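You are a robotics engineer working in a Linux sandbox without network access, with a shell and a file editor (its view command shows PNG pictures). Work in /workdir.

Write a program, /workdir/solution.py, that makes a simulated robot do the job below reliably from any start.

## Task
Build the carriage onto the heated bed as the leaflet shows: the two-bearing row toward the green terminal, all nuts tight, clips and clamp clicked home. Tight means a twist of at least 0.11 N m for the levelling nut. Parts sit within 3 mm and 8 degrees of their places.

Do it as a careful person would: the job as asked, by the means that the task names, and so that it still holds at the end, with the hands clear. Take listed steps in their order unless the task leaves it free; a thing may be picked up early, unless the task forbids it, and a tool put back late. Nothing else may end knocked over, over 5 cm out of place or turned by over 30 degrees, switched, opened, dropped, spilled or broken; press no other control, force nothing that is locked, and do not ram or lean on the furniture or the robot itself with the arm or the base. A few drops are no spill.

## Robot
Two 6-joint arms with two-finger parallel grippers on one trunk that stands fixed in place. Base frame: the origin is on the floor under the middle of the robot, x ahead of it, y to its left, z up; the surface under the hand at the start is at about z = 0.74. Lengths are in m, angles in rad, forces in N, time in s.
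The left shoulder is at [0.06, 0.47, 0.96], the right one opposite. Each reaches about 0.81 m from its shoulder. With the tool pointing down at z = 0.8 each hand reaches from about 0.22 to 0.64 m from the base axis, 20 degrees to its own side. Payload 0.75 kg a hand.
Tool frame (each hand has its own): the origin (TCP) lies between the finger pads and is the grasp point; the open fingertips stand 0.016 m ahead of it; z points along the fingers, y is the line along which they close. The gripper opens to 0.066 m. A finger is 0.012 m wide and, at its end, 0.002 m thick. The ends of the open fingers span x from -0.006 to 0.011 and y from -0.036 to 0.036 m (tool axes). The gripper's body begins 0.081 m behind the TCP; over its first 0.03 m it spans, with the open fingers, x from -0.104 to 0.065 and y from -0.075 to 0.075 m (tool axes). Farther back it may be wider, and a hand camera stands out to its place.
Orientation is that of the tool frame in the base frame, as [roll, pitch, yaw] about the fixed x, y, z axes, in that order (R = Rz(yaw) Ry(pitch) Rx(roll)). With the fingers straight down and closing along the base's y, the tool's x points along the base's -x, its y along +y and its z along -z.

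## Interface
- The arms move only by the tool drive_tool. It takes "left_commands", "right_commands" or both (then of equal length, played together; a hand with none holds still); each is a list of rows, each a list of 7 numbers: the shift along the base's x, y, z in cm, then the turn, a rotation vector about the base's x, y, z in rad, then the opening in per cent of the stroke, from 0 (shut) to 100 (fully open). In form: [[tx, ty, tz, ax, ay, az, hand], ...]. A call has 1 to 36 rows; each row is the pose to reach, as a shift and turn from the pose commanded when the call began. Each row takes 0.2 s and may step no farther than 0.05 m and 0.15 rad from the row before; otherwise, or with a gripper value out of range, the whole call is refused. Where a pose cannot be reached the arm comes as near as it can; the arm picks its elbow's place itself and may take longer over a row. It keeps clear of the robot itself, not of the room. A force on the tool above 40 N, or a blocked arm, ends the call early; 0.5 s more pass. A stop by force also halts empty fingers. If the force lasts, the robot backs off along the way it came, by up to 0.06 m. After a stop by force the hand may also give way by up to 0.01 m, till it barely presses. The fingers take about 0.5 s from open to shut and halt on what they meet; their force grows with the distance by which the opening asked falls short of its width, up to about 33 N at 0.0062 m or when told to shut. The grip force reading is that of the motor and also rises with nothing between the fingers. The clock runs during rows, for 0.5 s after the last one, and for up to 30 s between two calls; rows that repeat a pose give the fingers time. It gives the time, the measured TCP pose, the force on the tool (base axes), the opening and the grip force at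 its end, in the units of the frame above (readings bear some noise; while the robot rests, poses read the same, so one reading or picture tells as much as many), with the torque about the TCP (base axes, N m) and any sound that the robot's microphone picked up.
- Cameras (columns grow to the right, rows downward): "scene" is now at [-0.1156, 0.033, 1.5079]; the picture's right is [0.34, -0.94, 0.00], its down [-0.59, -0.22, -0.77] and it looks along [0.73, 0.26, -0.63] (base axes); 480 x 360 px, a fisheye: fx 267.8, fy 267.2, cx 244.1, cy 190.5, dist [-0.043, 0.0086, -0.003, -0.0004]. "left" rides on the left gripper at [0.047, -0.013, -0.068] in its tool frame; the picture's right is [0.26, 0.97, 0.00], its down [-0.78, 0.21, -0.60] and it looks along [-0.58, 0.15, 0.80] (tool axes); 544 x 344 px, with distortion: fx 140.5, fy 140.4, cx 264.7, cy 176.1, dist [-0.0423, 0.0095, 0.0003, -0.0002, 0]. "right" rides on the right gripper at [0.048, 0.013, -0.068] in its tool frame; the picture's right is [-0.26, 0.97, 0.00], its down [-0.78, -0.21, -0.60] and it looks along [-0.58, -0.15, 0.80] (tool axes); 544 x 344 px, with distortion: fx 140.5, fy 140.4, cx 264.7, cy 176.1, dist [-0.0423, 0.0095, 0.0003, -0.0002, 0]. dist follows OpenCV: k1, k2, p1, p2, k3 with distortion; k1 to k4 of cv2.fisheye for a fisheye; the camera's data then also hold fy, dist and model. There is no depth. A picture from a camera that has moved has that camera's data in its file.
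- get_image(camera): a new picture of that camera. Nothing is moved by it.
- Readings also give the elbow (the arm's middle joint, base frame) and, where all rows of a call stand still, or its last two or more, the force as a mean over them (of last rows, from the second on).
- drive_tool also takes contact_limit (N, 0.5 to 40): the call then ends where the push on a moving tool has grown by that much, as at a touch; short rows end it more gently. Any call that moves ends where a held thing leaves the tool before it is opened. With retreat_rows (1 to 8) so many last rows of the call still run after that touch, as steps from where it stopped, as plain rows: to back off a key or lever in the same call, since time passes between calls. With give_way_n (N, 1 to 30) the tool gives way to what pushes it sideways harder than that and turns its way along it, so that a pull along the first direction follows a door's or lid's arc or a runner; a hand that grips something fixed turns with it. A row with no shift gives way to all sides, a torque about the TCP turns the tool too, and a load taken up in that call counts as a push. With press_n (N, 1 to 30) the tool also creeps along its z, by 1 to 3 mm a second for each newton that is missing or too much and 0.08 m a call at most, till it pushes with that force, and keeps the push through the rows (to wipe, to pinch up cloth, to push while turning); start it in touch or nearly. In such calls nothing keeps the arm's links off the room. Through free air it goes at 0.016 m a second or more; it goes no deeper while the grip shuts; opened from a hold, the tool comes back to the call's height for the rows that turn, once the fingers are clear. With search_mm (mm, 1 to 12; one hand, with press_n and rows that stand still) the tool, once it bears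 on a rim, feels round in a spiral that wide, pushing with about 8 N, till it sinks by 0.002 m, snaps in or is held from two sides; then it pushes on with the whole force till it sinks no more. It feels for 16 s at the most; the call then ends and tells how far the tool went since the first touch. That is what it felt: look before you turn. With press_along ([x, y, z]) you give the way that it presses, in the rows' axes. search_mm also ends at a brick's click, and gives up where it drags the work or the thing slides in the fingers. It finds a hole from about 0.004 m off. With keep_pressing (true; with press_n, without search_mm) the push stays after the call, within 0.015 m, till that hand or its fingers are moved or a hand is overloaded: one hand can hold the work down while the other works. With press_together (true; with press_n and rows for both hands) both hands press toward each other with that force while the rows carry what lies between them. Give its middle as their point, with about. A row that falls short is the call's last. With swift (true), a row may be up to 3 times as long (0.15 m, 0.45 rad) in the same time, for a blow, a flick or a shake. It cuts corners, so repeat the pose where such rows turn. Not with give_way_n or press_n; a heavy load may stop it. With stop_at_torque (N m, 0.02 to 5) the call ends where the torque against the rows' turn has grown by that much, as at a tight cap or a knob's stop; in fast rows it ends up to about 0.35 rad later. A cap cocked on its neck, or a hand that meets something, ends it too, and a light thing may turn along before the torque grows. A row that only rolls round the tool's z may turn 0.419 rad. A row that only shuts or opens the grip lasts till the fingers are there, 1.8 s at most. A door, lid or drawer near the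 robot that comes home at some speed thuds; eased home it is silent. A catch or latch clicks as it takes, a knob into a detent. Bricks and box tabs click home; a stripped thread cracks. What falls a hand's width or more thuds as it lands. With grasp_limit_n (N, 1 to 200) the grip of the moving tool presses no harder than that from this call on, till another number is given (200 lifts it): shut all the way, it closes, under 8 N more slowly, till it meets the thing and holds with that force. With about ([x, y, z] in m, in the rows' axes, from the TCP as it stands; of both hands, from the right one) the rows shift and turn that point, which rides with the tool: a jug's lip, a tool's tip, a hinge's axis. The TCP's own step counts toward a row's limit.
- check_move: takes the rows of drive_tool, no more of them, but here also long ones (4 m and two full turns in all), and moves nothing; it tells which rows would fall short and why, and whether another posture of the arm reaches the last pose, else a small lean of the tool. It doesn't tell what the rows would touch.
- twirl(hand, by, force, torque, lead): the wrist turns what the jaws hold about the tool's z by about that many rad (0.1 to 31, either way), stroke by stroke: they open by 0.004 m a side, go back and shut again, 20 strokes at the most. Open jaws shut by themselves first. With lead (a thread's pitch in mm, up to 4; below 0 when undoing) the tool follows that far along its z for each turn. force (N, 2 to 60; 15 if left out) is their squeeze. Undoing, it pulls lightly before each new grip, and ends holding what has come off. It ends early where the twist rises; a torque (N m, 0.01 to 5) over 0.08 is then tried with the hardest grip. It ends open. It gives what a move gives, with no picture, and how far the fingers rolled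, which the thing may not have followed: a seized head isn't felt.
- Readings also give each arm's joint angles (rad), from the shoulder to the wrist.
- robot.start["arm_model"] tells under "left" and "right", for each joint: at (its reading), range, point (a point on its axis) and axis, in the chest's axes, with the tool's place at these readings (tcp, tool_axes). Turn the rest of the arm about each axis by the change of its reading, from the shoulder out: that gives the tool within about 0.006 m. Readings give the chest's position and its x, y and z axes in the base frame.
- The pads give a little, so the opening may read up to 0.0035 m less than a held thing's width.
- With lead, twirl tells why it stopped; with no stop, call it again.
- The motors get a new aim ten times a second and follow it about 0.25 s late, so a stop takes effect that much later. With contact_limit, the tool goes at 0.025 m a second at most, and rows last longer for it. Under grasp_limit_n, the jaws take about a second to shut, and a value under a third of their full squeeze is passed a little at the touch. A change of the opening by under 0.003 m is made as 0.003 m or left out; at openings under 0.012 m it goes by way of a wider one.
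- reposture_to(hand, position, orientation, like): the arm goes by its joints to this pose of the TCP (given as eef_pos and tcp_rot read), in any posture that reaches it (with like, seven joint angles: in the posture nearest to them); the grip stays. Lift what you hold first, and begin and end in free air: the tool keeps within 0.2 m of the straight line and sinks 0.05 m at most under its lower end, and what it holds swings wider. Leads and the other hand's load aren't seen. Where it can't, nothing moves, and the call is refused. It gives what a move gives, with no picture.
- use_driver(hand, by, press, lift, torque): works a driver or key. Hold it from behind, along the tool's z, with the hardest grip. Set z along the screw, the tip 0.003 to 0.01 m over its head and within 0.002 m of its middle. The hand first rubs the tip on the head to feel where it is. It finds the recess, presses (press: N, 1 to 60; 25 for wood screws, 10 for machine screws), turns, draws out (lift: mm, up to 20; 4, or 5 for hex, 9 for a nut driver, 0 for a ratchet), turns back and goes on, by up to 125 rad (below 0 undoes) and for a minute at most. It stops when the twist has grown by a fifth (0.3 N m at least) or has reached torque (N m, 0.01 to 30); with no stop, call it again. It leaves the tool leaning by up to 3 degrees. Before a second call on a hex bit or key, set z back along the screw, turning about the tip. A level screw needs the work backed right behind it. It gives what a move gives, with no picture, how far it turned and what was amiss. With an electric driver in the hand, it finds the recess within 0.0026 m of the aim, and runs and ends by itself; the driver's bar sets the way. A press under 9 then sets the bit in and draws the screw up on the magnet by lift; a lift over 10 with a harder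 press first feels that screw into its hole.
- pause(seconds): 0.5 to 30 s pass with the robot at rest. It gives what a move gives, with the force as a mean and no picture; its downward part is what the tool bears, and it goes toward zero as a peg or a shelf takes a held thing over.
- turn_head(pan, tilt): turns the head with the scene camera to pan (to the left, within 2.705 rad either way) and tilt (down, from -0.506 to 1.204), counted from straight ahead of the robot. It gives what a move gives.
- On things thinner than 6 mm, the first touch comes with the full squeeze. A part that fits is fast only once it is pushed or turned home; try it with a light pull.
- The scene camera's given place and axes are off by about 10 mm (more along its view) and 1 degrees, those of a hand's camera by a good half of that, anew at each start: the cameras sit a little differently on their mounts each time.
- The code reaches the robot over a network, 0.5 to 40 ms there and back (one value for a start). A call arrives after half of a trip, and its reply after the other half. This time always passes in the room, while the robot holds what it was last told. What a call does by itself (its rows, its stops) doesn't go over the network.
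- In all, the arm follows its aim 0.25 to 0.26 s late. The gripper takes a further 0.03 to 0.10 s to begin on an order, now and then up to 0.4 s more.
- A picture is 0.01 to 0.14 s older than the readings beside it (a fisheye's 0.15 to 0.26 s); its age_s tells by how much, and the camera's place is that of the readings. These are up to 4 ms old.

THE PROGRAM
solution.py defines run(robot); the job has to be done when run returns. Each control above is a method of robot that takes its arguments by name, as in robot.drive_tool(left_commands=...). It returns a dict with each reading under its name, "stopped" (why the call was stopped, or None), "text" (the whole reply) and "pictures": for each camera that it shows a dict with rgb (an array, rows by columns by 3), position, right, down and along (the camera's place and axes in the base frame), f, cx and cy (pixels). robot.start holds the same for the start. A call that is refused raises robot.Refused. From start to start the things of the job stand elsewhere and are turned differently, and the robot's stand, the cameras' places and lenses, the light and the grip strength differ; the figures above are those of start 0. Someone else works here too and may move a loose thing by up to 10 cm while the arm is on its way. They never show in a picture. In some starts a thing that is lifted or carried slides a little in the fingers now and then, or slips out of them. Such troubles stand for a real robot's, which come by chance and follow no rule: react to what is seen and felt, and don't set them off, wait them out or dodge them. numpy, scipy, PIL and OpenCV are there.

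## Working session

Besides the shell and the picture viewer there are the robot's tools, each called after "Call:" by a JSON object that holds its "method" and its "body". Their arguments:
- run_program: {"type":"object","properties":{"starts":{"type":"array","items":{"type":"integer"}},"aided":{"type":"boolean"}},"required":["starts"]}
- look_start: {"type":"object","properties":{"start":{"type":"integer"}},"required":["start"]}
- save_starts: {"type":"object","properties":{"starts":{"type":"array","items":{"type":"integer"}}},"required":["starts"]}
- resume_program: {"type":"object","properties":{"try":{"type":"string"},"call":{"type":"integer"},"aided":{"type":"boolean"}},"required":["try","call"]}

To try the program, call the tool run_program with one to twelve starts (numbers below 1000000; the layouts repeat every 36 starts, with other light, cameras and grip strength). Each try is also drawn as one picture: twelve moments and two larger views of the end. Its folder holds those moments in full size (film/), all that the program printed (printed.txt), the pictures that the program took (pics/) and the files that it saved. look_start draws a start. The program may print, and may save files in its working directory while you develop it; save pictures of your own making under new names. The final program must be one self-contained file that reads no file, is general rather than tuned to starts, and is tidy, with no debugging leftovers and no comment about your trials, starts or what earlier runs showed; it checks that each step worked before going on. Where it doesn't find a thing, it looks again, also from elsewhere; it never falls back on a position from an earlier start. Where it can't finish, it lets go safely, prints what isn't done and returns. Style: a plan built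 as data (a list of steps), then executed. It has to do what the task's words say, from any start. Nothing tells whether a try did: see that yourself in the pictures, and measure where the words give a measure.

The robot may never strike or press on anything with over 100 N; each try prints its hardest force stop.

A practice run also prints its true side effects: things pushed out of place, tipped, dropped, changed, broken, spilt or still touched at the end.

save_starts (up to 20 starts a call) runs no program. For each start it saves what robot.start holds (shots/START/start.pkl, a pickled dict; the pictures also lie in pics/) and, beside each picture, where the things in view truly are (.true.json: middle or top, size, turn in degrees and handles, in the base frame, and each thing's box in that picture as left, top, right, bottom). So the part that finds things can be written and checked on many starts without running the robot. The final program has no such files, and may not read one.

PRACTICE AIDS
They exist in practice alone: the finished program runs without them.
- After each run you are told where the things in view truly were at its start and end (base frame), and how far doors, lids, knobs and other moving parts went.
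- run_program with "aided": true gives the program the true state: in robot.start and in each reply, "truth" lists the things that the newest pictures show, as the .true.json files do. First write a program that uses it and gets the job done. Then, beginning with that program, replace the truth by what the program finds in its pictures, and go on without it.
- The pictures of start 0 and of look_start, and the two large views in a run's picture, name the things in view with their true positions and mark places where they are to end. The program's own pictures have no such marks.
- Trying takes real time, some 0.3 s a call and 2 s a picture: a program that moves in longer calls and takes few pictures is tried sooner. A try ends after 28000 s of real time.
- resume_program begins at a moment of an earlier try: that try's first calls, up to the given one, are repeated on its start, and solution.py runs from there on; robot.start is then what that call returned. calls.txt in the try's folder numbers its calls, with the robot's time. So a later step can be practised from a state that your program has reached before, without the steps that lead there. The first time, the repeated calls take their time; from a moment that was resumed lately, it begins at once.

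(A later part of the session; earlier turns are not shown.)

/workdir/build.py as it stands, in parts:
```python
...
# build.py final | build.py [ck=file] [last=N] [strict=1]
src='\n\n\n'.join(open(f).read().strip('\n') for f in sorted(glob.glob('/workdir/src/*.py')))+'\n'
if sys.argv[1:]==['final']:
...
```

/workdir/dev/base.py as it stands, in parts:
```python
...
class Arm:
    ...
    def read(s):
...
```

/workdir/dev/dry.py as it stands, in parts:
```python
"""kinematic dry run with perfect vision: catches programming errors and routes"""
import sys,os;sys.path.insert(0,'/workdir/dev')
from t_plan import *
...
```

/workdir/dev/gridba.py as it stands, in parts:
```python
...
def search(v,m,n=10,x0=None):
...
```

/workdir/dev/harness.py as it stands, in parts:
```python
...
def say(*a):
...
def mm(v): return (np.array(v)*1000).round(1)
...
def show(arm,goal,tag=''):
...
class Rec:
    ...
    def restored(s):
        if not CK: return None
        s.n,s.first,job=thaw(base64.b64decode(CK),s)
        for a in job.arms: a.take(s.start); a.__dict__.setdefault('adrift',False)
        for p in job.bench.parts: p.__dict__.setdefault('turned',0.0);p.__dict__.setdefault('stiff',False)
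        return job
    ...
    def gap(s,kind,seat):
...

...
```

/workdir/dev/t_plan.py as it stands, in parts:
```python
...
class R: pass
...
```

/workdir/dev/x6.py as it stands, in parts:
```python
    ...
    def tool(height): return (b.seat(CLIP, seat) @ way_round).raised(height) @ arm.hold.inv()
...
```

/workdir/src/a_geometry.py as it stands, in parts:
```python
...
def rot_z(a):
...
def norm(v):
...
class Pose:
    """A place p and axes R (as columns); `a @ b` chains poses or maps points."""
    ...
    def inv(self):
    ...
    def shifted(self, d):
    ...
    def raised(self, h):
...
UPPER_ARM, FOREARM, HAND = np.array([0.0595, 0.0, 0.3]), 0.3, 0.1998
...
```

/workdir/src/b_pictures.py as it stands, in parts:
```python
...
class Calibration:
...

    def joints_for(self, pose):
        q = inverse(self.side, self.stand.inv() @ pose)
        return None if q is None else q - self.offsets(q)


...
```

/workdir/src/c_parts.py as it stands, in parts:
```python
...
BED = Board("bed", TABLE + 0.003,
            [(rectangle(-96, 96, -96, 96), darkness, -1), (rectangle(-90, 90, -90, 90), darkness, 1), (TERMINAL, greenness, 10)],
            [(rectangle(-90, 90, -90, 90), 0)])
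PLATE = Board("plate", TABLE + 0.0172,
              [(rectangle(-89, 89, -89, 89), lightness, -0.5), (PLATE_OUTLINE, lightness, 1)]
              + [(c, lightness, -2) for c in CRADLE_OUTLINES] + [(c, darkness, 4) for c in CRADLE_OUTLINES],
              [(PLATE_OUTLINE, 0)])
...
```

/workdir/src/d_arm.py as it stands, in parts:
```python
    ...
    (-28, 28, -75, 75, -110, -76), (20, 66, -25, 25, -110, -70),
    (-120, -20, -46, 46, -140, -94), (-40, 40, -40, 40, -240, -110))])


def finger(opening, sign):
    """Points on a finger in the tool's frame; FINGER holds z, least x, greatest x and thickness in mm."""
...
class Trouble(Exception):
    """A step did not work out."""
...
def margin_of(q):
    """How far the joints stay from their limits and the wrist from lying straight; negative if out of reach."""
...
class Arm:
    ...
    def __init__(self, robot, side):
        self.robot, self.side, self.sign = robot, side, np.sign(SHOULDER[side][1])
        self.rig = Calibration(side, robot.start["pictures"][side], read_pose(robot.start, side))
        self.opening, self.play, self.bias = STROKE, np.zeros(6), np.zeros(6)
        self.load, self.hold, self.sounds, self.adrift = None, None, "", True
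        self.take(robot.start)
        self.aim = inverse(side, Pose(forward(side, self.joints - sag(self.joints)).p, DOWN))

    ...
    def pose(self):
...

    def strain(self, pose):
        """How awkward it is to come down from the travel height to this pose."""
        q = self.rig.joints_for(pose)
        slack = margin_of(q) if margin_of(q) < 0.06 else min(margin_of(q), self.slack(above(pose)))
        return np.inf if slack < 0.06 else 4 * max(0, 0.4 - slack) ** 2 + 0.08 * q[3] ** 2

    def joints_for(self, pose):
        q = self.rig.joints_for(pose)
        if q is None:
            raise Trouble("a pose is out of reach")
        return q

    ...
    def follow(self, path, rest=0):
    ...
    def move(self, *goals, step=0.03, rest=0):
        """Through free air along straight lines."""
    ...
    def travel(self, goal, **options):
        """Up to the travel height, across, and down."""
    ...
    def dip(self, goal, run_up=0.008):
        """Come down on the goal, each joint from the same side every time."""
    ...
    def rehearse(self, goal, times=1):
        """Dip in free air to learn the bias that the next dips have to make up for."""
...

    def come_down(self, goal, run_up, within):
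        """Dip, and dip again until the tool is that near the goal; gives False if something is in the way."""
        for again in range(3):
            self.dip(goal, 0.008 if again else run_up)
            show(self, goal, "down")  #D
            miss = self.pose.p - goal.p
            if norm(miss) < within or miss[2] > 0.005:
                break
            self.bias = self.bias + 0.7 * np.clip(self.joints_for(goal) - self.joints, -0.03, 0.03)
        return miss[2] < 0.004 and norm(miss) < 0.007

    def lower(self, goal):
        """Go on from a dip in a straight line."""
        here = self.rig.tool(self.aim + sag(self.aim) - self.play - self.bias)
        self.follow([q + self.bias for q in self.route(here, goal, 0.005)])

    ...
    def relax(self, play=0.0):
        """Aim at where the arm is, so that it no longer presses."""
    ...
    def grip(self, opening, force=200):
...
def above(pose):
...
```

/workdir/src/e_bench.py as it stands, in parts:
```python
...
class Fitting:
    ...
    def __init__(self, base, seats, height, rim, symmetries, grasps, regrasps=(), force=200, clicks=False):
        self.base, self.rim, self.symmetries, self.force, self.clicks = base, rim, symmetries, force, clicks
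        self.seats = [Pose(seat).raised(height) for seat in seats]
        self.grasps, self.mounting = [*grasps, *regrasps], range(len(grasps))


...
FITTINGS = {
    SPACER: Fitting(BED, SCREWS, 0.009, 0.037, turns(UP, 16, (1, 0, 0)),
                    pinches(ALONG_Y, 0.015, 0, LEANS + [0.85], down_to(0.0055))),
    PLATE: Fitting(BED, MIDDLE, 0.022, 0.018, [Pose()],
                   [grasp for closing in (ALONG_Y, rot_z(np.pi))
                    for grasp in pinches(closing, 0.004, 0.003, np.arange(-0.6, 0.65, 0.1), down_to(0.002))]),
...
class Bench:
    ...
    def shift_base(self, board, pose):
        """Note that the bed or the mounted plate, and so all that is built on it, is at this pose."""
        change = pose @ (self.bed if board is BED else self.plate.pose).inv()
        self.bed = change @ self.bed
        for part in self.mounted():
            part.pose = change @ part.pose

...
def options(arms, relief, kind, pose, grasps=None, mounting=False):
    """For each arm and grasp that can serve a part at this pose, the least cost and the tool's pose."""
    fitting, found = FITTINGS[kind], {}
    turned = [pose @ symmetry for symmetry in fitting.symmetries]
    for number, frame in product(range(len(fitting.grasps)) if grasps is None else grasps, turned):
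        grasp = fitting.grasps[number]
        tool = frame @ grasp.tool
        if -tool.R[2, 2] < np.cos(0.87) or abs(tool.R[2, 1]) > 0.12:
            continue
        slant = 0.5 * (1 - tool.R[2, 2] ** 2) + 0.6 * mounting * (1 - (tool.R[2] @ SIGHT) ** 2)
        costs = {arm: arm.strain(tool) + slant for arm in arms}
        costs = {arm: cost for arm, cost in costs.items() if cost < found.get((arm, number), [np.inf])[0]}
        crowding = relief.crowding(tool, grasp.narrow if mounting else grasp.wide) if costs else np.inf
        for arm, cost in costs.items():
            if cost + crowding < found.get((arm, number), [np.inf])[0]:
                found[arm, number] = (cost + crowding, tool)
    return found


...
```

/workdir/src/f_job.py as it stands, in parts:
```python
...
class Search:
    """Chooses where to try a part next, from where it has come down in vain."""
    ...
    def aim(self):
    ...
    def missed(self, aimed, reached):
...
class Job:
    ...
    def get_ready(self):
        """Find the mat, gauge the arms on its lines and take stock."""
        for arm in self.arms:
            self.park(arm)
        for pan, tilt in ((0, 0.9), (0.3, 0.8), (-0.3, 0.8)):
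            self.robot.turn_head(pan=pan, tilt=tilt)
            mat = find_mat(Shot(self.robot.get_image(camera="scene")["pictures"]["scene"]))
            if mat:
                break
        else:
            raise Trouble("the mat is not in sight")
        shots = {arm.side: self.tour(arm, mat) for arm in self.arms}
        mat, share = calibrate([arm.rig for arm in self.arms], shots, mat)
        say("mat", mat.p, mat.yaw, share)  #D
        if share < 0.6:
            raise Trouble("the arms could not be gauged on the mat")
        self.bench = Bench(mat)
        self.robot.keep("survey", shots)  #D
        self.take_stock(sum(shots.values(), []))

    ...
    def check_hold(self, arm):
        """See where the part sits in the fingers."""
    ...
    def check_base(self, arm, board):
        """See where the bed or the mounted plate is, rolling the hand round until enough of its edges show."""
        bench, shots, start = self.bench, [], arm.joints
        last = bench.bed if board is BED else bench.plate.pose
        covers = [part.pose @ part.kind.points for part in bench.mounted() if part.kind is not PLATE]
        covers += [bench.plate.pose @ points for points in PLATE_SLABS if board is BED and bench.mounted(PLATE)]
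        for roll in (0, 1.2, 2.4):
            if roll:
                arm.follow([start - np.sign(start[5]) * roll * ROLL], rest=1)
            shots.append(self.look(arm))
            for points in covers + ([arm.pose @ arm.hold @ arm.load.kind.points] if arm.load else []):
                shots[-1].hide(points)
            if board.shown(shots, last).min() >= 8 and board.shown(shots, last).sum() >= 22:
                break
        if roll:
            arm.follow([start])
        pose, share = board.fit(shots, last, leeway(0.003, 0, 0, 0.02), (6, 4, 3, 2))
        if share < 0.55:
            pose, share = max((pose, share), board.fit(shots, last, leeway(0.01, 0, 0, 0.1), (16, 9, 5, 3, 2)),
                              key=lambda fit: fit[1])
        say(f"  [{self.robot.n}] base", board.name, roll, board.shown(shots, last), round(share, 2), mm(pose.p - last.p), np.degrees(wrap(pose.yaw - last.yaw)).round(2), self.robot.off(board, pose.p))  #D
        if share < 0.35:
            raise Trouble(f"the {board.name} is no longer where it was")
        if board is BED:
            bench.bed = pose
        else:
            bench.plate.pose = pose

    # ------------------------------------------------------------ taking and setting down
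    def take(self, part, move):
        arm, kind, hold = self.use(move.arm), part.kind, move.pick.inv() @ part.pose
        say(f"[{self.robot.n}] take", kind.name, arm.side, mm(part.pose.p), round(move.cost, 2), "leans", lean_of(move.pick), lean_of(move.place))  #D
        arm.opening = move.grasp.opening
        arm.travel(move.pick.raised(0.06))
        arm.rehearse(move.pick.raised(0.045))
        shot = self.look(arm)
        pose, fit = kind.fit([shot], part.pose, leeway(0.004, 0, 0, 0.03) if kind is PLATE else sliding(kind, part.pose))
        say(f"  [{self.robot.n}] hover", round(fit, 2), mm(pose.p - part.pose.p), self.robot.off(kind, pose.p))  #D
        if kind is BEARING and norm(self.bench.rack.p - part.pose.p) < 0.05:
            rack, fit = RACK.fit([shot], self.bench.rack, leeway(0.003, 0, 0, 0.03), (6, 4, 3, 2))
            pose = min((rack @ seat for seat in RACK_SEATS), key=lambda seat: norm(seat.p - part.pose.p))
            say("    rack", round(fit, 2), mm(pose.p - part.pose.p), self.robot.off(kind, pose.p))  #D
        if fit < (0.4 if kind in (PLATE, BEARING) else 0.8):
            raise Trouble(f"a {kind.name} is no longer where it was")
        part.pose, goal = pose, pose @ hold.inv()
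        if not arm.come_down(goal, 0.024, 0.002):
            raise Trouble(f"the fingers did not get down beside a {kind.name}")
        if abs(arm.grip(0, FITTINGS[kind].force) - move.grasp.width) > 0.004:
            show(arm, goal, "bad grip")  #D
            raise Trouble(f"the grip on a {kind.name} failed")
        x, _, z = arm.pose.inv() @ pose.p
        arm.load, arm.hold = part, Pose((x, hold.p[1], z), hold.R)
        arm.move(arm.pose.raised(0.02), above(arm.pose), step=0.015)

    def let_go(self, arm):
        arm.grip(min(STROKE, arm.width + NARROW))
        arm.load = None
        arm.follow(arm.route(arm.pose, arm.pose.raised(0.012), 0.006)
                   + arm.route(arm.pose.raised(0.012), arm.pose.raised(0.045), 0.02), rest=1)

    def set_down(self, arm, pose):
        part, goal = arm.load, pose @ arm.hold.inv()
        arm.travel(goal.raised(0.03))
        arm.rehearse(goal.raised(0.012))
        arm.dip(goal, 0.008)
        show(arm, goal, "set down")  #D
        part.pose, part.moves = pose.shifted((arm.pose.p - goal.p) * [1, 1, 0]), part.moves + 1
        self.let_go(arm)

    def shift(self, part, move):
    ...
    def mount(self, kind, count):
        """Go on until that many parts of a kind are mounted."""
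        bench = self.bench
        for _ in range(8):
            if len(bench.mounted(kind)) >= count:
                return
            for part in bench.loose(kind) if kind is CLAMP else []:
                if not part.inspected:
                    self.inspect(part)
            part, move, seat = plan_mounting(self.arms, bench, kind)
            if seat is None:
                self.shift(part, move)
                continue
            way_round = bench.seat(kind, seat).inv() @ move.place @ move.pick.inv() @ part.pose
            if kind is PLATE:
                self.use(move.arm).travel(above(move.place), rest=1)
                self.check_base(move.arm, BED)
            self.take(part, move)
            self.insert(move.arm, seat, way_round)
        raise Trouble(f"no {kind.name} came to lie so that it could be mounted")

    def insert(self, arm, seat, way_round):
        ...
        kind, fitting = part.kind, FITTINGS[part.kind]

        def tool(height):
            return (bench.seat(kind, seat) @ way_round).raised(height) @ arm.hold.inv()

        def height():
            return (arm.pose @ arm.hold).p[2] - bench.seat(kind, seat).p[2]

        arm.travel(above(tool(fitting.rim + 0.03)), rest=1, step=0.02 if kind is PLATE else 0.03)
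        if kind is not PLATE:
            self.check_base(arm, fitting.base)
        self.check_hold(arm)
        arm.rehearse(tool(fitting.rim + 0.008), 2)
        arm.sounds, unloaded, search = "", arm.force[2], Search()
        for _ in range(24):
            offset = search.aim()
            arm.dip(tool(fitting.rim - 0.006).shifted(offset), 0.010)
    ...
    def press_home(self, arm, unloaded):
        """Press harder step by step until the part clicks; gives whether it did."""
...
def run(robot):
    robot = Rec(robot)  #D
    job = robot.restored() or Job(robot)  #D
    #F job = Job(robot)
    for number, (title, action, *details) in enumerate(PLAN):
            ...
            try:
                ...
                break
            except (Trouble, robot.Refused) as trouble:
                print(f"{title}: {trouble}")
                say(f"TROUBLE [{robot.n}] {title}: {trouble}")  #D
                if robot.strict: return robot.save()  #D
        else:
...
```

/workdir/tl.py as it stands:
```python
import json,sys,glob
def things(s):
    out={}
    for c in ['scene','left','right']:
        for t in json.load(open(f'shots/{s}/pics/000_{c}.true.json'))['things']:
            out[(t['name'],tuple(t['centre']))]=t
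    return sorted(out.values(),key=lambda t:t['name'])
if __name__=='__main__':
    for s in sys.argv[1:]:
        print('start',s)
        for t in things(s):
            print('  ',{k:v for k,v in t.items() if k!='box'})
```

View /tmp/m.png

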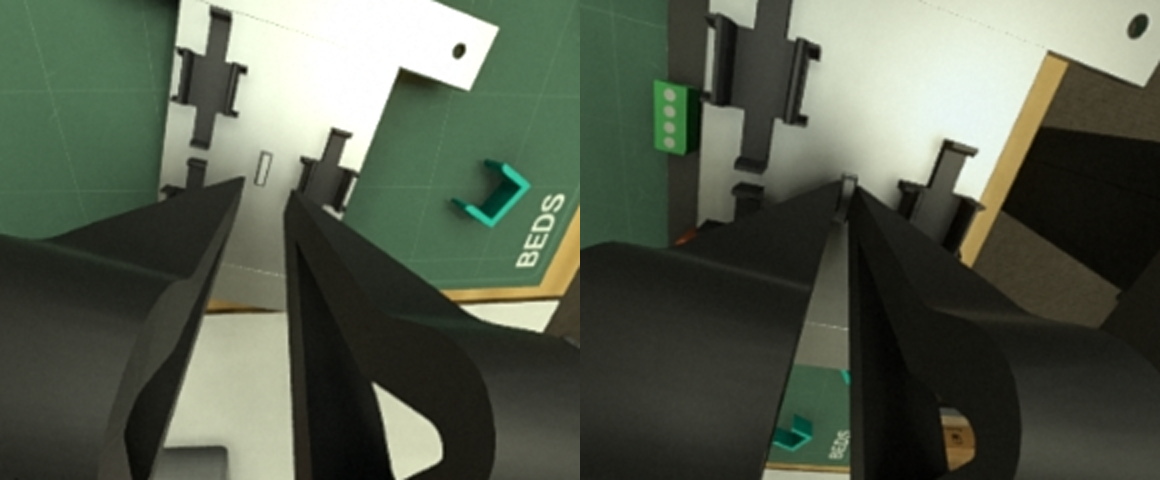

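```bash
cd /workdir; cp -r src src_bak2; cat > dev/ed.py <<'E'
import glob
def sub(old,new,count=1):
    hits=[f for f in sorted(glob.glob('/workdir/src/*.py')) if old in open(f).read()]
    assert len(hits)==1,(len(hits),old)
    s=open(hits[0]).read();assert s.count(old)==count,(s.count(old),old)
    open(hits[0],'w').write(s.replace(old,new))
def between(a,b,new):
    hits=[f for f in sorted(glob.glob('/workdir/src/*.py')) if a in open(f).read()]
    assert len(hits)==1,(len(hits),a)
    s=open(hits[0]).read();assert s.count(a)==1,a;i=s.index(a);k=s.index(b,i+1)
    open(hits[0],'w').write(s[:i]+new+s[k:])
E
cat > /tmp/e.py <<'E'
import sys;sys.path.insert(0,'/workdir/dev')
from ed import *
sub("""        change = pose @ (self.bed if board is BED else self.plate.pose).inv()
""","""        change = pose @ (self.bed if board is BED else self.plate.pose).inv()
        change.R = rot_z(change.yaw)
""")
sub("""        if board is BED:
            bench.bed = pose
        else:
            bench.plate.pose = pose
""","""        bench.shift_base(board, pose)
""")
sub("""    (-120, -20, -46, 46, -140, -94), (-40, 40, -40, 40, -240, -110))])
""","""    (-120, -20, -46, 46, -140, -94), (-40, 40, -40, 40, -240, -110))])
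MOTOR = np.array(list(product((-0.12,), (-0.046, 0.046), (-0.14, -0.094))))
DECK = 0.135                                                 # the robot's own body keeps the hand this far ahead
""")
between("    def strain(self, pose):","    def joints_for(self, pose):\n        q = self.rig",'''    def strain(self, pose):
        """How awkward it is to come down from the travel height to this pose."""
        q = self.rig.joints_for(pose)
        slack = margin_of(q) if margin_of(q) < 0.06 else min(margin_of(q), self.slack(above(pose)))
        room = min((pose @ MOTOR)[:, 0].min(), (pose @ [0, 0, -HAND])[0] - 0.09) - DECK
        if slack < 0.06 or room < 0:
            return np.inf
        failures = sum(norm(pose.p - failed.p) < 0.015 and norm(pose.R - failed.R) < 0.4 for failed in self.failed)
        return 4 * max(0, 0.4 - slack) ** 2 + 0.08 * q[3] ** 2 + 15 * max(0, 0.025 - room) + 0.4 * failures

''')
sub("""        self.load, self.hold, self.sounds, self.adrift = None, None, "", True
""","""        self.load, self.hold, self.sounds, self.adrift = None, None, "", True
        self.trying, self.failed = [], []
""")
between("    def come_down(","    def lower(",'''    def come_down(self, goal, run_up, within):
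        """Dip, and dip again until the tool is that near the goal; gives False if something is in the way."""
        unloaded, self.trying = self.force[2], [goal]
        for again in range(3):
            self.dip(goal, 0.008 if again else run_up)
            show(self, goal, "down")  #D
            miss = self.pose.p - goal.p
            if norm(miss) < within or miss[2] > 0.009 or miss[2] > 0.004 and self.force[2] > unloaded + 5:
                break
            self.bias = self.bias + 0.7 * np.clip(self.joints_for(goal) - self.joints, -0.03, 0.03)
        return miss[2] < 0.004 and norm(miss) < 0.007

''')
sub("""        if abs(arm.grip(0, FITTINGS[kind].force)""","""        if kind is PLATE:
            arm.lower(goal.raised(-0.005))
            show(arm, goal, "touch")  #D
        if abs(arm.grip(0, FITTINGS[kind].force)""")
sub("""        arm.move(arm.pose.raised(0.02), above(arm.pose), step=0.015)
""","""        arm.move(arm.pose.raised(0.02), above(arm.pose), step=0.015)
        arm.trying = []
""")
sub("""        arm.load = None
        arm.follow(""","""        arm.load, arm.trying = None, []
        arm.follow(""")
sub("""        part, goal = arm.load, pose @ arm.hold.inv()
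""","""        part, goal = arm.load, pose @ arm.hold.inv()
        arm.trying = [goal]
""")
sub("""        for arm in self.arms:
            arm.relax()
            if arm.load and""","""        for arm in self.arms:
            arm.failed, arm.trying = arm.failed + arm.trying, []
            arm.relax()
            if arm.load and""")
between("        arm.travel(above(tool(fitting.rim + 0.03))","        self.let_go(arm)\n        part.pose, part.seat",'''        def sinks(offset):
            """Go down step by step for as long as the part follows."""
            arm.dip(tool(fitting.rim - 0.006).shifted(offset), 0.010)
            reached = arm.pose.p - tool(0).p
            say(f"  [{self.robot.n}] tap", mm(offset)[:2], "h", mm(height()), "xy", mm(reached)[:2], "F", (arm.force[2] - unloaded).round(1), self.robot.gap(kind, seat))  #D
            if norm((reached - offset)[:2]) > 0.008:
                raise Trouble(f"the hand is held off the seat of a {kind.name}")
            search.missed(offset, reached)
            if height() > fitting.rim - 0.003:
                return False
            for level in fitting.levels:
                arm.lower(tool(level).shifted(offset))
                say(f"  [{self.robot.n}] low h", mm(height()), "F", (arm.force[2] - unloaded).round(1), self.robot.gap(kind, seat))  #D
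                if height() > level + 0.0045:
                    return False
            return not fitting.clicks or self.press_home(arm, unloaded)

        search, arm.trying = Search(), [tool(0)]
        for tap in range(24):
            if tap % 8 == 0:
                arm.travel(above(tool(fitting.rim + 0.03)), rest=1, step=0.02 if kind is PLATE else 0.03)
                if kind is not PLATE:
                    self.check_base(arm, fitting.base)
                self.check_hold(arm)
                arm.rehearse(tool(fitting.rim + 0.008), 2)
                arm.sounds, unloaded = "", arm.force[2]
            if sinks(search.aim()):
                break
            if height() < fitting.rim - 0.003:
                arm.move(tool(fitting.rim + 0.008), step=0.006)
        else:
            raise Trouble(f"a {kind.name} did not go onto its seat")
''')
sub("""        self.seats = [Pose(seat)""","""        self.levels = [*np.arange(rim - 0.012, 0.004, -0.011), -0.001] if rim > 0.006 else []
        self.seats = [Pose(seat)""")
sub("""        slant = 0.5 * (1 - tool.R[2, 2] ** 2)""","""        slant = (2 if kind is PLATE else 0.5) * (1 - tool.R[2, 2] ** 2)""")
sub("""            except (Trouble, robot.Refused) as trouble:
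                print(f"{title}: {trouble}")
""","""            except Exception as trouble:
                print(f"{title}: {trouble}")
                if not isinstance(trouble, Trouble): say(traceback.format_exc())  #D
""")
sub("""            except (Trouble, robot.Refused) as trouble:
                print(f"the hands""","""            except Exception as trouble:
                print(f"the hands""")
E
python3 /tmp/e.py; sed -i "s/a.__dict__.setdefault('adrift',False)/a.__dict__.setdefault('adrift',False); a.__dict__.setdefault('failed',[]); a.__dict__.setdefault('trying',[])/" dev/harness.py
cat >> dev/h.py <<'E'
_job_of=job_of
def job_of(run,k):
    j=_job_of(run,k)
    for a in j.arms: a.__dict__.setdefault('failed',[]);a.__dict__.setdefault('trying',[])
    return j
E
cat dev/t_plan.py | head -30; python3 build.py; time python3 dev/dry.py 0 1 2 3 4 5 2>&1 | tail -20
```

```text
import sys,os;sys.path.insert(0,'/workdir/dev');sys.path.insert(0,'/workdir');os.chdir('/workdir')
from m import *
from tl import things
import time,builtins
def say(*a): print(*a) if os.environ.get("V") else None
import m;m.say=say
class R: pass
def world(st):
    r=R();r.start=pickle.load(open(f'shots/{st}/start.pkl','rb'));r.n=0
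    arms=[Arm(r,s) for s in('right','left')]
    mat=find_mat(Shot(r.start['pictures']['scene']));b=Bench(mat);T=things(st);rng=np.random.default_rng(st)
    for t in T:
        x,y,_=t['centre'];a=np.radians(t['yaw']);n=t['name']
        if 'bed' in n:b.bed=flat(x,y,a,BED.top)
        if 'plate' in n:b.plate=Part(PLATE,flat(x,y,a,PLATE.top));b.rest=b.plate.pose;b.parts.append(b.plate)
        for k,o in((SPACER,0),(NUT,0),(CLIP,np.pi),(CLAMP,0)):
            if n.endswith(k.name): b.parts.append(Part(k,flat(x,y,a+o,0)@k.rests[0]))
    B=[t for t in T if 'linear' in t['name']];b.rack=flat(*np.mean([t['centre'] for t in B],0)[:2],np.radians(B[0]['yaw']),RACK.top)
    b.parts+=[Part(BEARING,b.rack@s) for s in RACK_SEATS]
    for k in(SPACER,CLAMP,CLIP):
        while len(b.loose(k))<k.count:
            p=b.mat@[rng.uniform(0.02,0.3),rng.uniform(0.02,0.56),0]
            if at(room_around(b.solids()),p)>0.035: b.parts.append(Part(k,flat(*p[:2],rng.uniform(0,6.3),0)@k.rests[0]))
    return arms,b
def lean(T): return round(float(np.arccos(min(1,-T.R[2,2]))*np.sign(-T.R[2,0])),1)
def d(mv): return f'{mv.arm.side[0]}{mv.cost:.1f}({lean(mv.pick)},{lean(mv.place)})'
def do(part,mv): part.moves+=1;part.pose=mv.place@mv.pick.inv()@part.pose
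if __name__=='__main__':
  for st in map(int,sys.argv[1:]):
    arms,b=world(st);t0=time.time();out=[str(st)]
0 The carriage is built.
   sim s 1011 joint routes 1 gap 0.053
1 The carriage is built.
   sim s 1022 joint routes 5 gap 0.08
2 The carriage is built.
   sim s 1030 joint routes 5 gap 0.052
3 The carriage is built.
   sim s 1121 joint routes 3 gap 0.054
4 The carriage is built.
   sim s 1092 joint routes 2 gap 0.052
5 The carriage is built.
   sim s 1051 joint routes 2 gap 0.053
real	2m15.558s
user	2m4.181s
sys	0m0.774s
```

```bash
cd /workdir; python3 - <<'E'
import sys;sys.path.insert(0,'/workdir/dev')
from ed import *
sub("norm(pose.p - failed.p) < 0.015 and norm(pose.R - failed.R) < 0.4 for failed in self.failed","norm(pose.p - bad.p) < 0.015 and np.abs(pose.R - bad.R).max() < 0.3 for bad in self.failed")
E
python3 build.py; (timeout 560 python3 dev/t_plan.py $(seq 0 2 35) > /tmp/p0.txt 2>&1 & timeout 560 python3 dev/t_plan.py $(seq 1 2 35) > /tmp/p1.txt 2>&1; wait); head -c 900 /tmp/p0.txt; echo; wc /tmp/p?.txt; grep -i -c "no way\|error\|trouble" /tmp/p?.txt;  grep -i  "no way\|error\|trouble" /tmp/p?.txt | cut -c1-400
```

```text
0 bed->0.37,-0.01,d1 r0.559 6s c0.0 c0.0 c0.0 c0.0 |spac . . . . |plat l0.4(-0.1,-0.1) |nut . . . . |bear . . . |clip . . *l1.7(0.0,0.0) . |clam *l2.8(0.0,0.0) *l1.8(-0.7,0.9) l0.4(-0.2,-0.2) 18s
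2 bed->0.37,0.00,d-1 r0.562 6s c0.0 c0.0 |spac . . . . |plat l0.4(-0.1,-0.1) |nut . . . . |bear . . . |clip . *r4.2(0.2,0.2) . *r2.3(0.0,0.0) r1.4(-0.7,0.9) |clam *l2.1(-0.7,0.9) l0.3(-0.2,-0.2) 19s
4 bed->0.35,0.05,d0 r0.576 7s c0.0 c0.0 c0.0 c0.0 |spac . . . . |plat l0.4(-0.1,-0.1) |nut . . . . |bear . . . |clip *l2.4(-0.0,-0.0) . *l2.5(-0.0,-0.0) . *r1.6(-0.0,0.0) . |clam *r2.9(0.2,0.2) *r2.0(0.9,-0.7) r0.3(-0.2,-0.2) 27s
6 bed->0.37,-0.11,d-6 r0.568 7s c0.0 c0.0 c0.0 c0.1 c0.0 |spac . . . . |plat l2.1(-0.5,-0.5) |nut . . . . |bear . . . |clip . *l2.1(-0.0,-0.0) . *r2.6(0.0,0.0) r1.6(-0.7,0.9) |clam *r3.4(-0.6,-0.6) *l2.1(0.9,-0.7) r0.4(-0.2,-0.2) 27s
8 bed->0.38,-0.02,d7 r0.563 9s c0.0 c0.0 
   18   608  3646 /tmp/p0.txt
   18   614  3664 /tmp/p1.txt
   18   613  3710 /tmp/p2.txt
   54  1835 11020 total
/tmp/p0.txt:0
/tmp/p1.txt:0
/tmp/p2.txt:1
/tmp/p2.txt:30 bed->0.39,0.00,d2 r0.566 7s c0.0 c0.0 c0.0 c0.0 |spac . . . . |plat l0.4(-0.0,-0.0) |nut . . . . |bear . . . |clip . . l1.6(0.7,-0.9) |clam *l4.9(-0.0,0.0) *l4.9(-0.0,0.0) *l4.9(-0.0,0.0) *l4.9(-0.0,0.0) *l4.9(-0.0,0.0) *l4.9(-0.0,0.0) *l4.9(-0.0,0.0) *l4.9(-0.0,0.0) *l4.9(-0.0,0.0) *l4.9(-0.0,0.0) TROUBLE loop 28s
```

Call:
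{"method": "run_program", "body": {"starts": [1,2,3,5,7,8,9,13], "aided": true}}

```text
start 1: the program ran to its end; ended at 1571 s after 941 calls; force stops 0; side effects: none; picture: runs/044_start1/film.png
truly, at the start (base frame, m): heated bed middle [0.567, 0.109, 0.76], turned -89.0 degrees; carriage plate middle [0.586, 0.327, 0.762], turned -75.0 degrees; silicone spacer middle [0.389, 0.061, 0.749], turned 77.0 degrees; silicone spacer middle [0.416, 0.197, 0.749], turned -77.0 degrees; silicone spacer middle [0.388, 0.247, 0.749], turned -68.0 degrees; silicone spacer middle [0.377, 0.4, 0.749], turned 97.0 degrees; linear bearing middle [0.333, -0.086, 0.752], turned -176.0 degrees; linear bearing middle [0.373, -0.083, 0.752], turned -176.0 degrees; linear bearing middle [0.412, -0.081, 0.752], turned -176.0 degrees; levelling nut middle [0.474, -0.093, 0.748], turned 44.0 degrees; levelling nut middle [0.434, 0.13, 0.748], turned -63.0 degrees; levelling nut middle [0.619, -0.183, 0.748], turned 122.0 degrees; levelling nut middle [0.545, -0.124, 0.748], turned -117.0 degrees; bearing clip middle [0.308, 0.296, 0.747], turned 166.0 degrees; bearing clip middle [0.651, -0.119, 0.747], turned -5.0 degrees; bearing clip middle [0.424, -0.022, 0.747], turned -44.0 degrees
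truly, at the end (base frame, m): heated bed middle [0.369, 0.127, 0.76], turned -93.0 degrees; carriage plate middle [0.37, 0.128, 0.77], turned -93.0 degrees; silicone spacer middle [0.296, 0.061, 0.753], turned -95.0 degrees; linear bearing middle [0.341, 0.13, 0.777], turned -2.0 degrees; linear bearing middle [0.402, 0.156, 0.777], turned 177.0 degrees; linear bearing middle [0.399, 0.097, 0.777], turned -3.0 degrees; levelling nut middle [0.296, 0.061, 0.774], turned 79.0 degrees; levelling nut middle [0.443, 0.194, 0.774], turned -98.0 degrees; levelling nut middle [0.303, 0.201, 0.774], turned -174.0 degrees; levelling nut middle [0.436, 0.054, 0.774], turned 178.0 degrees; bearing clip middle [0.34, 0.129, 0.778], turned -93.0 degrees; bearing clip middle [0.399, 0.097, 0.778], turned 87.0 degrees; bearing clip middle [0.402, 0.155, 0.778], turned -93.0 degrees; belt clamp middle [0.37, 0.128, 0.775], turned -93.0 degrees; fan bracket middle [0.355, -0.445, 0.745], turned -87.0 degrees; orange terminal block middle [0.355, -0.225, 0.75], turned -97.0 degrees
draw the bed within reach: a spacer is no longer where it was
The carriage is built.

start 2: the program ran to its end; ended at 1475 s after 952 calls; force stops 0; side effects: none; picture: runs/044_start2/film.png
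truly, at the start (base frame, m): heated bed middle [0.534, 0.03, 0.76], turned -83.0 degrees; carriage plate middle [0.557, 0.255, 0.762], turned -79.0 degrees; silicone spacer middle [0.322, 0.227, 0.749], turned 41.0 degrees; silicone spacer middle [0.386, 0.289, 0.749], turned 116.0 degrees; silicone spacer middle [0.393, 0.18, 0.749], turned 13.0 degrees; silicone spacer middle [0.31, 0.189, 0.749], turned 175.0 degrees; linear bearing middle [0.422, -0.203, 0.752], turned 156.0 degrees; linear bearing middle [0.459, -0.219, 0.752], turned 156.0 degrees; linear bearing middle [0.495, -0.236, 0.752], turned 156.0 degrees; levelling nut middle [0.502, -0.132, 0.748], turned 163.0 degrees; levelling nut middle [0.336, -0.244, 0.748], turned -58.0 degrees; levelling nut middle [0.358, 0.008, 0.748], turned 138.0 degrees; levelling nut middle [0.637, -0.199, 0.748], turned 56.0 degrees; bearing clip middle [0.288, -0.178, 0.747], turned -151.0 degrees; bearing clip middle [0.655, -0.336, 0.747], turned 75.0 degrees; belt clamp middle [0.401, 0.136, 0.746], turned -165.0 degrees
truly, at the end (base frame, m): heated bed middle [0.383, -0.005, 0.76], turned -89.0 degrees; carriage plate middle [0.384, -0.004, 0.77], turned -89.0 degrees; silicone spacer middle [0.312, 0.064, 0.753], turned -4.0 degrees; silicone spacer middle [0.455, -0.072, 0.753], turned -106.0 degrees; silicone spacer middle [0.451, 0.067, 0.753], turned -143.0 degrees; silicone spacer middle [0.315, -0.076, 0.753], turned -48.0 degrees; linear bearing middle [0.414, -0.033, 0.777], turned 1.0 degrees; linear bearing middle [0.353, -0.005, 0.777], turned 1.0 degrees; linear bearing middle [0.413, 0.026, 0.777], turned 1.0 degrees; levelling nut middle [0.311, 0.064, 0.774], turned -87.0 degrees;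 levelling nut middle [0.455, -0.073, 0.774], turned 28.0 degrees; levelling nut middle [0.451, 0.067, 0.774], turned -105.0 degrees; levelling nut middle [0.315, -0.076, 0.774], turned -113.0 degrees; bearing clip middle [0.288, -0.178, 0.747], turned -151.0 degrees; bearing clip middle [0.413, 0.026, 0.778], turned -89.0 degrees; bearing clip middle [0.655, -0.336, 0.747], turned 75.0 degrees
draw the bed within reach: a nut is no longer where it was
click home clip 2: no clip is in sight
click home clip 2: no clip is in sight
click home clip 2: no clip is in sight
click home clip 2: no clip is in sight
Not done: click home clip 2; click home clip 3; click home the belt clamp; check the carriage

start 3: the program ran to its end; ended at 1494 s after 909 calls; force stops 0; side effects: none; picture: runs/044_start3/film.png
truly, at the start (base frame, m): heated bed middle [0.54, 0.015, 0.76], turned -90.0 degrees; carriage plate middle [0.553, 0.258, 0.762], turned -109.0 degrees; silicone spacer middle [0.386, 0.098, 0.749], turned 114.0 degrees; silicone spacer middle [0.415, -0.029, 0.749], turned -165.0 degrees; silicone spacer middle [0.316, -0.008, 0.749], turned 151.0 degrees; silicone spacer middle [0.599, -0.127, 0.749], turned 70.0 degrees; linear bearing middle [0.355, -0.168, 0.752], turned 178.0 degrees; linear bearing middle [0.395, -0.169, 0.752], turned 178.0 degrees; linear bearing middle [0.435, -0.17, 0.752], turned 178.0 degrees; levelling nut middle [0.621, -0.288, 0.748], turned -79.0 degrees; levelling nut middle [0.645, -0.179, 0.748], turned 95.0 degrees; levelling nut middle [0.338, -0.229, 0.748], turned -174.0 degrees; levelling nut middle [0.492, -0.115, 0.748], turned -19.0 degrees; bearing clip middle [0.408, 0.197, 0.747],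 turned -84.0 degrees; bearing clip middle [0.419, -0.082, 0.747], turned -168.0 degrees; bearing clip middle [0.529, -0.182, 0.747], turned 99.0 degrees
truly, at the end (base frame, m): heated bed middle [0.383, 0.005, 0.76], turned -91.0 degrees; carriage plate middle [0.382, 0.005, 0.77], turned -91.0 degrees; silicone spacer middle [0.311, -0.064, 0.753], turned -137.0 degrees; silicone spacer middle [0.314, 0.077, 0.753], turned 172.0 degrees; silicone spacer middle [0.454, 0.073, 0.753], turned -101.0 degrees; silicone spacer middle [0.451, -0.067, 0.753], turned -156.0 degrees; linear bearing middle [0.352, 0.006, 0.777], turned -1.0 degrees; linear bearing middle [0.411, -0.025, 0.777], turned -1.0 degrees; linear bearing middle [0.413, 0.034, 0.777], turned -1.0 degrees; levelling nut middle [0.455, 0.073, 0.774], turned -85.0 degrees; levelling nut middle [0.311, -0.064, 0.774], turned -93.0 degrees; levelling nut middle [0.315, 0.076, 0.774], turned -10.0 degrees; levelling nut middle [0.451, -0.067, 0.774], turned -152.0 degrees; bearing clip middle [0.352, 0.006, 0.778], turned 88.0 degrees; bearing clip middle [0.413, 0.033, 0.778], turned -91.0 degrees; bearing clip middle [0.412, -0.025, 0.778], turned -91.0 degrees
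draw the bed within reach: a nut is no longer where it was
The carriage is built.

start 5: the program ran to its end; ended at 1419 s after 834 calls; force stops 0; side effects: none; picture: runs/044_start5/film.png
truly, at the start (base frame, m): heated bed middle [0.554, 0.02, 0.76], turned -92.0 degrees; carriage plate middle [0.498, 0.239, 0.762], turned -104.0 degrees; silicone spacer middle [0.368, 0.187, 0.749], turned 53.0 degrees; silicone spacer middle [0.363, 0.087, 0.749], turned 58.0 degrees; silicone spacer middle [0.356, -0.126, 0.749], turned 14.0 degrees; silicone spacer middle [0.374, -0.071, 0.749], turned -33.0 degrees; linear bearing middle [0.307, -0.21, 0.752], turned -170.0 degrees; linear bearing middle [0.346, -0.203, 0.752], turned -170.0 degrees; linear bearing middle [0.386, -0.196, 0.752], turned -170.0 degrees; levelling nut middle [0.5, -0.27, 0.748], turned 42.0 degrees; levelling nut middle [0.591, -0.172, 0.748], turned -112.0 degrees; levelling nut middle [0.571, -0.273, 0.748], turned 132.0 degrees; levelling nut middle [0.666, -0.238, 0.748], turned 175.0 degrees; bearing clip middle [0.422, 0.064, 0.747], turned -149.0 degrees; bearing clip middle [0.32, 0.032, 0.747], turned 170.0 degrees; bearing clip middle [0.312, 0.11, 0.747], turned 123.0 degrees
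truly, at the end (base frame, m): heated bed middle [0.384, 0.0, 0.76], turned -91.0 degrees; carriage plate middle [0.384, 0.001, 0.77], turned -91.0 degrees; silicone spacer middle [0.315, 0.072, 0.753], turned 79.0 degrees; silicone spacer middle [0.313, -0.068, 0.753], turned -40.0 degrees; linear bearing middle [0.353, 0.002, 0.777], turned -1.0 degrees; linear bearing middle [0.413, -0.029, 0.777], turned 0.0 degrees; linear bearing middle [0.414, 0.03, 0.777], turned -1.0 degrees; levelling nut middle [0.315, 0.071, 0.774], turned -110.0 degrees; levelling nut middle [0.454, -0.07, 0.774], turned -74.0 degrees; levelling nut middle [0.314, -0.069, 0.774], turned 28.0 degrees; levelling nut middle [0.455, 0.07, 0.774], turned 111.0 degrees; bearing clip middle [0.413, -0.028, 0.778], turned 89.0 degrees; bearing clip middle [0.414, 0.03, 0.778], turned -91.0 degrees; bearing clip middle [0.354, 0.002, 0.778], turned 89.0 degrees; belt clamp middle [0.384, 0.001, 0.775], turned -91.0 degrees; green terminal block middle [0.355, -0.385, 0.75], turned -82.0 degrees
The carriage is built.

start 7: the program ran to its end; ended at 1141 s after 710 calls; force stops 0; side effects: none; picture: runs/044_start7/film.png
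truly, at the start (base frame, m): heated bed middle [0.495, 0.035, 0.76], turned -94.0 degrees; carriage plate middle [0.561, 0.244, 0.762], turned -98.0 degrees; silicone spacer middle [0.388, 0.313, 0.749], turned -128.0 degrees; silicone spacer middle [0.318, 0.138, 0.749], turned 21.0 degrees; silicone spacer middle [0.301, 0.31, 0.749], turned 38.0 degrees; silicone spacer middle [0.341, 0.082, 0.749], turned -81.0 degrees; linear bearing middle [0.386, -0.221, 0.752], turned 174.0 degrees; linear bearing middle [0.426, -0.225, 0.752], turned 174.0 degrees; linear bearing middle [0.466, -0.229, 0.752], turned 174.0 degrees; levelling nut middle [0.34, 0.013, 0.748], turned -51.0 degrees; levelling nut middle [0.725, -0.262, 0.748], turned -75.0 degrees; levelling nut middle [0.624, -0.155, 0.748], turned -1.0 degrees; levelling nut middle [0.53, -0.191, 0.748], turned -147.0 degrees; bearing clip middle [0.406, 0.269, 0.747], turned -79.0 degrees; bearing clip middle [0.378, -0.103, 0.747], turned -34.0 degrees; bearing clip middle [0.323, -0.066, 0.747], turned -104.0 degrees
truly, at the end (base frame, m): heated bed middle [0.393, -0.004, 0.76], turned -91.0 degrees; carriage plate middle [0.394, -0.003, 0.77], turned -91.0 degrees; silicone spacer middle [0.464, 0.065, 0.753], turned 51.0 degrees; silicone spacer middle [0.462, -0.075, 0.753], turned 65.0 degrees; silicone spacer middle [0.325, 0.067, 0.753], turned 11.0 degrees; silicone spacer middle [0.322, -0.072, 0.753], turned 93.0 degrees; linear bearing middle [0.386, -0.221, 0.752], turned 174.0 degrees; linear bearing middle [0.426, -0.225, 0.752], turned 174.0 degrees; linear bearing middle [0.466, -0.229, 0.752], turned 174.0 degrees; levelling nut middle [0.462, -0.075, 0.779], turned 174.0 degrees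; levelling nut middle [0.729, -0.262, 0.748], turned -76.0 degrees; levelling nut middle [0.322, -0.073, 0.779], turned -136.0 degrees; levelling nut middle [0.325, 0.067, 0.779], turned 167.0 degrees; bearing clip middle [0.406, 0.269, 0.747], turned -79.0 degrees; bearing clip middle [0.416, -0.152, 0.747], turned 0.0 degrees; belt clamp middle [0.358, 0.211, 0.746], turned 63.0 degrees
put on nut 4: a nut did not go onto its seat
put on nut 4: the bed is no longer where it was
put on nut 4: the bed is no longer where it was
put on nut 4: the bed is no longer where it was
Not done: put on nut 4; tighten nut 1; tighten nut 3; tighten nut 2; tighten nut 4; lay in bearing 1; lay in bearing 2; lay in bearing 3; click home clip 1; click home clip 2; click home clip 3; click home the belt clamp; check the carriage

start 8: the program ran to its end; ended at 2082 s after 1432 calls; force stops 0; side effects: none; picture: runs/044_start8/film.png
truly, at the start (base frame, m): heated bed middle [0.532, -0.033, 0.76], turned -91.0 degrees; carriage plate middle [0.502, 0.178, 0.762], turned -99.0 degrees; silicone spacer middle [0.326, 0.093, 0.749], turned 106.0 degrees; silicone spacer middle [0.398, 0.032, 0.749], turned -126.0 degrees; silicone spacer middle [0.303, 0.022, 0.749], turned 169.0 degrees; silicone spacer middle [0.355, 0.253, 0.749], turned -98.0 degrees; linear bearing middle [0.268, -0.228, 0.752], turned -157.0 degrees; linear bearing middle [0.305, -0.212, 0.752], turned -157.0 degrees; linear bearing middle [0.342, -0.197, 0.752], turned -157.0 degrees; levelling nut middle [0.429, -0.227, 0.748], turned -28.0 degrees; levelling nut middle [0.37, -0.295, 0.748], turned -1.0 degrees; levelling nut middle [0.569, -0.271, 0.748], turned -110.0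 degrees; levelling nut middle [0.586, -0.183, 0.748], turned 10.0 degrees; bearing clip middle [0.342, 0.155, 0.747], turned -57.0 degrees; bearing clip middle [0.391, -0.107, 0.747], turned 62.0 degrees; bearing clip middle [0.262, -0.103, 0.747], turned 165.0 degrees
truly, at the end (base frame, m): heated bed middle [0.371, -0.015, 0.76], turned -87.0 degrees; carriage plate middle [0.371, -0.015, 0.77], turned -88.0 degrees; silicone spacer middle [0.437, 0.058, 0.753], turned -25.0 degrees; silicone spacer middle [0.298, 0.052, 0.753], turned -124.0 degrees; silicone spacer middle [0.444, -0.081, 0.753], turned -133.0 degrees; silicone spacer middle [0.304, -0.088, 0.753], turned 92.0 degrees; linear bearing middle [0.401, -0.043, 0.777], turned -178.0 degrees; linear bearing middle [0.4, 0.015, 0.777], turned 2.0 degrees; linear bearing middle [0.34, -0.016, 0.777], turned -178.0 degrees; levelling nut middle [0.444, -0.082, 0.774], turned 144.0 degrees; levelling nut middle [0.438, 0.058, 0.774], turned 179.0 degrees; levelling nut middle [0.304, -0.088, 0.774], turned 163.0 degrees; levelling nut middle [0.298, 0.052, 0.774], turned -57.0 degrees; bearing clip middle [0.342, 0.155, 0.747], turned -57.0 degrees; bearing clip middle [0.493, -0.185, 0.747], turned -29.0 degrees; bearing clip middle [0.396, -0.164, 0.747], turned 151.0 degrees
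lay in bearing 1: stopped in row 3 (right hand): the held thing left the tool; the commanded pose is now the measured one
lay in bearing 1: the hand is held off the seat of a bearing
lay in bearing 2: a bearing did not go onto its seat
lay in bearing 2: the hand is held off the seat of a bearing
lay in bearing 2: the hand is held off the seat of a bearing
lay in bearing 3: the grip on a bearing failed
lay in bearing 3: the grip on a bearing failed
lay in bearing 3: the grip on a bearing failed
lay in bearing 3: the grip on a bearing failed
Not done: lay in bearing 3; click home clip 1; click home clip 2; click home clip 3; click home the belt clamp; check the carriage

start 9: the program ran to its end; ended at 909 s after 621 calls; force stops 0; side effects: none; picture: runs/044_start9/film.png
truly, at the start (base frame, m): heated bed middle [0.471, 0.069, 0.76], turned -93.0 degrees; carriage plate middle [0.532, 0.283, 0.762], turned -90.0 degrees; silicone spacer middle [0.388, 0.246, 0.749], turned -179.0 degrees; silicone spacer middle [0.356, 0.287, 0.749], turned 59.0 degrees; silicone spacer middle [0.41, 0.321, 0.749], turned -38.0 degrees; silicone spacer middle [0.341, 0.138, 0.749], turned -93.0 degrees; linear bearing middle [0.382, -0.087, 0.752], turned 167.0 degrees; linear bearing middle [0.421, -0.095, 0.752], turned 167.0 degrees; linear bearing middle [0.46, -0.104, 0.752], turned 167.0 degrees; levelling nut middle [0.675, -0.219, 0.748], turned -110.0 degrees; levelling nut middle [0.391, -0.181, 0.748], turned 167.0 degrees; levelling nut middle [0.529, -0.115, 0.748], turned 6.0 degrees; levelling nut middle [0.663, -0.137, 0.748], turned -178.0 degrees; bearing clip middle [0.299, 0.117, 0.747], turned 116.0 degrees; bearing clip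 middle [0.325, -0.216, 0.747], turned -122.0 degrees; belt clamp middle [0.278, -0.098, 0.746], turned 68.0 degrees
truly, at the end (base frame, m): heated bed middle [0.323, 0.063, 0.76], turned -94.0 degrees; carriage plate middle [0.323, 0.063, 0.77], turned -93.0 degrees; silicone spacer middle [0.388, -0.011, 0.753], turned 18.0 degrees; silicone spacer middle [0.257, 0.138, 0.753], turned 35.0 degrees; silicone spacer middle [0.398, 0.129, 0.753], turned -38.0 degrees; silicone spacer middle [0.249, -0.003, 0.753], turned -99.0 degrees; linear bearing middle [0.382, -0.087, 0.752], turned 167.0 degrees; linear bearing middle [0.421, -0.095, 0.752], turned 167.0 degrees; linear bearing middle [0.46, -0.104, 0.752], turned 167.0 degrees; levelling nut middle [0.397, 0.129, 0.779], turned -47.0 degrees; levelling nut middle [0.389, -0.011, 0.779], turned 55.0 degrees; levelling nut middle [0.249, -0.002, 0.779], turned -177.0 degrees; levelling nut middle [0.677, -0.044, 0.748], turned -178.0 degrees; bearing clip middle [0.275, 0.222, 0.747], turned 31.0 degrees; bearing clip middle [0.325, -0.216, 0.747], turned -122.0 degrees; belt clamp middle [0.278, -0.098, 0.746], turned 68.0 degrees
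put on nut 3: a nut is no longer where it was
put on nut 4: no way was found to move a nut
put on nut 4: no way was found to move a nut
put on nut 4: no way was found to move a nut
put on nut 4: no way was found to move a nut
Not done: put on nut 4; tighten nut 1; tighten nut 3; tighten nut 2; tighten nut 4; lay in bearing 1; lay in bearing 2; lay in bearing 3; click home clip 1; click home clip 2; click home clip 3; click home the belt clamp; check the carriage

start 13: the program ran to its end; ended at 1622 s after 1018 calls; force stops 0; side effects: none; picture: runs/044_start13/film.png
truly, at the start (base frame, m): heated bed middle [0.582, 0.037, 0.76], turned -92.0 degrees; carriage plate middle [0.567, 0.251, 0.762], turned -74.0 degrees; silicone spacer middle [0.349, 0.356, 0.749], turned 147.0 degrees; silicone spacer middle [0.421, 0.0, 0.749], turned 137.0 degrees; silicone spacer middle [0.423, -0.07, 0.749], turned -135.0 degrees; silicone spacer middle [0.394, 0.05, 0.749], turned -62.0 degrees; linear bearing middle [0.435, -0.12, 0.752], turned 175.0 degrees; linear bearing middle [0.475, -0.123, 0.752], turned 175.0 degrees; linear bearing middle [0.515, -0.127, 0.752], turned 175.0 degrees; levelling nut middle [0.44, -0.192, 0.748], turned 179.0 degrees; levelling nut middle [0.541, -0.201, 0.748], turned -110.0 degrees; levelling nut middle [0.692, -0.137, 0.748], turned -87.0 degrees; levelling nut middle [0.587, -0.114, 0.748], turned 157.0 degrees; bearing clip middle [0.422, 0.191, 0.747], turned 35.0 degrees; bearing clip middle [0.46, -0.027, 0.747], turned -179.0 degrees; belt clamp middle [0.376, -0.002, 0.746], turned -81.0 degrees
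truly, at the end (base frame, m): heated bed middle [0.401, 0.021, 0.76], turned -93.0 degrees; carriage plate middle [0.401, 0.022, 0.77], turned -93.0 degrees; silicone spacer middle [0.335, 0.095, 0.753], turned 114.0 degrees; silicone spacer middle [0.328, -0.045, 0.753], turned 95.0 degrees; silicone spacer middle [0.468, -0.052, 0.753], turned -93.0 degrees; silicone spacer middle [0.474, 0.088, 0.753], turned 110.0 degrees; linear bearing middle [0.37, 0.023, 0.777], turned -3.0 degrees; linear bearing middle [0.431, 0.05, 0.777], turned -3.0 degrees; linear bearing middle [0.429, -0.009, 0.777], turned -3.0 degrees; levelling nut middle [0.468, -0.052, 0.774], turned -118.0 degrees; levelling nut middle [0.328, -0.046, 0.774], turned 179.0 degrees; levelling nut middle [0.475, 0.088, 0.774], turned -159.0 degrees; levelling nut middle [0.335, 0.094, 0.774], turned 137.0 degrees; bearing clip middle [0.371, 0.023, 0.778], turned 88.0 degrees; bearing clip middle [0.429, -0.008, 0.778], turned 88.0 degrees; bearing clip middle [0.432, 0.05, 0.778], turned -93.0 degrees
draw the bed within reach: a spacer is no longer where it was
put on nut 4: a nut did not go onto its seat
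The carriage is built.
```

```bash
cd /workdir; for d in runs/044_*; do echo "$d $(tail -1 $d/say.txt)"; grep "^TROUBLE" $d/say.txt | cut -c9-110; done
```

```text
runs/044_start1 END call 941 t 1571 real 3017
[99] draw the bed within reach: a spacer is no longer where it was
runs/044_start13 END call 1018 t 1622 real 3173
[88] draw the bed within reach: a spacer is no longer where it was
[465] put on nut 4: a nut did not go onto its seat
runs/044_start2 END call 952 t 1475 real 2769
[77] draw the bed within reach: a nut is no longer where it was
[716] click home clip 2: no clip is in sight
[792] click home clip 2: no clip is in sight
[868] click home clip 2: no clip is in sight
[944] click home clip 2: no clip is in sight
runs/044_start3 END call 909 t 1494 real 2879
[77] draw the bed within reach: a nut is no longer where it was
runs/044_start5 END call 834 t 1419 real 2754
runs/044_start7 END call 710 t 1141 real 2151
[402] put on nut 4: a nut did not go onto its seat
[499] put on nut 4: the bed is no longer where it was
[596] put on nut 4: the bed is no longer where it was
[695] put on nut 4: the bed is no longer where it was
runs/044_start8 END call 1432 t 2082 real 3691
[633] lay in bearing 1: stopped in row 3 (right hand): the held thing left the tool; the commanded pos
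[725] lay in bearing 1: the hand is held off the seat of a bearing
[873] lay in bearing 2: a bearing did not go onto its seat
[970] lay in bearing 2: the hand is held off the seat of a bearing
[1066] lay in bearing 2: the hand is held off the seat of a bearing
[1173] lay in bearing 3: the grip on a bearing failed
[1256] lay in bearing 3: the grip on a bearing failed
[1339] lay in bearing 3: the grip on a bearing failed
[1422] lay in bearing 3: the grip on a bearing failed
runs/044_start9 END call 621 t 909 real 1853
[282] put on nut 3: a nut is no longer where it was
[385] put on nut 4: no way was found to move a nut
[461] put on nut 4: no way was found to move a nut
[537] put on nut 4: no way was found to move a nut
[613] put on nut 4: no way was found to move a nut
```

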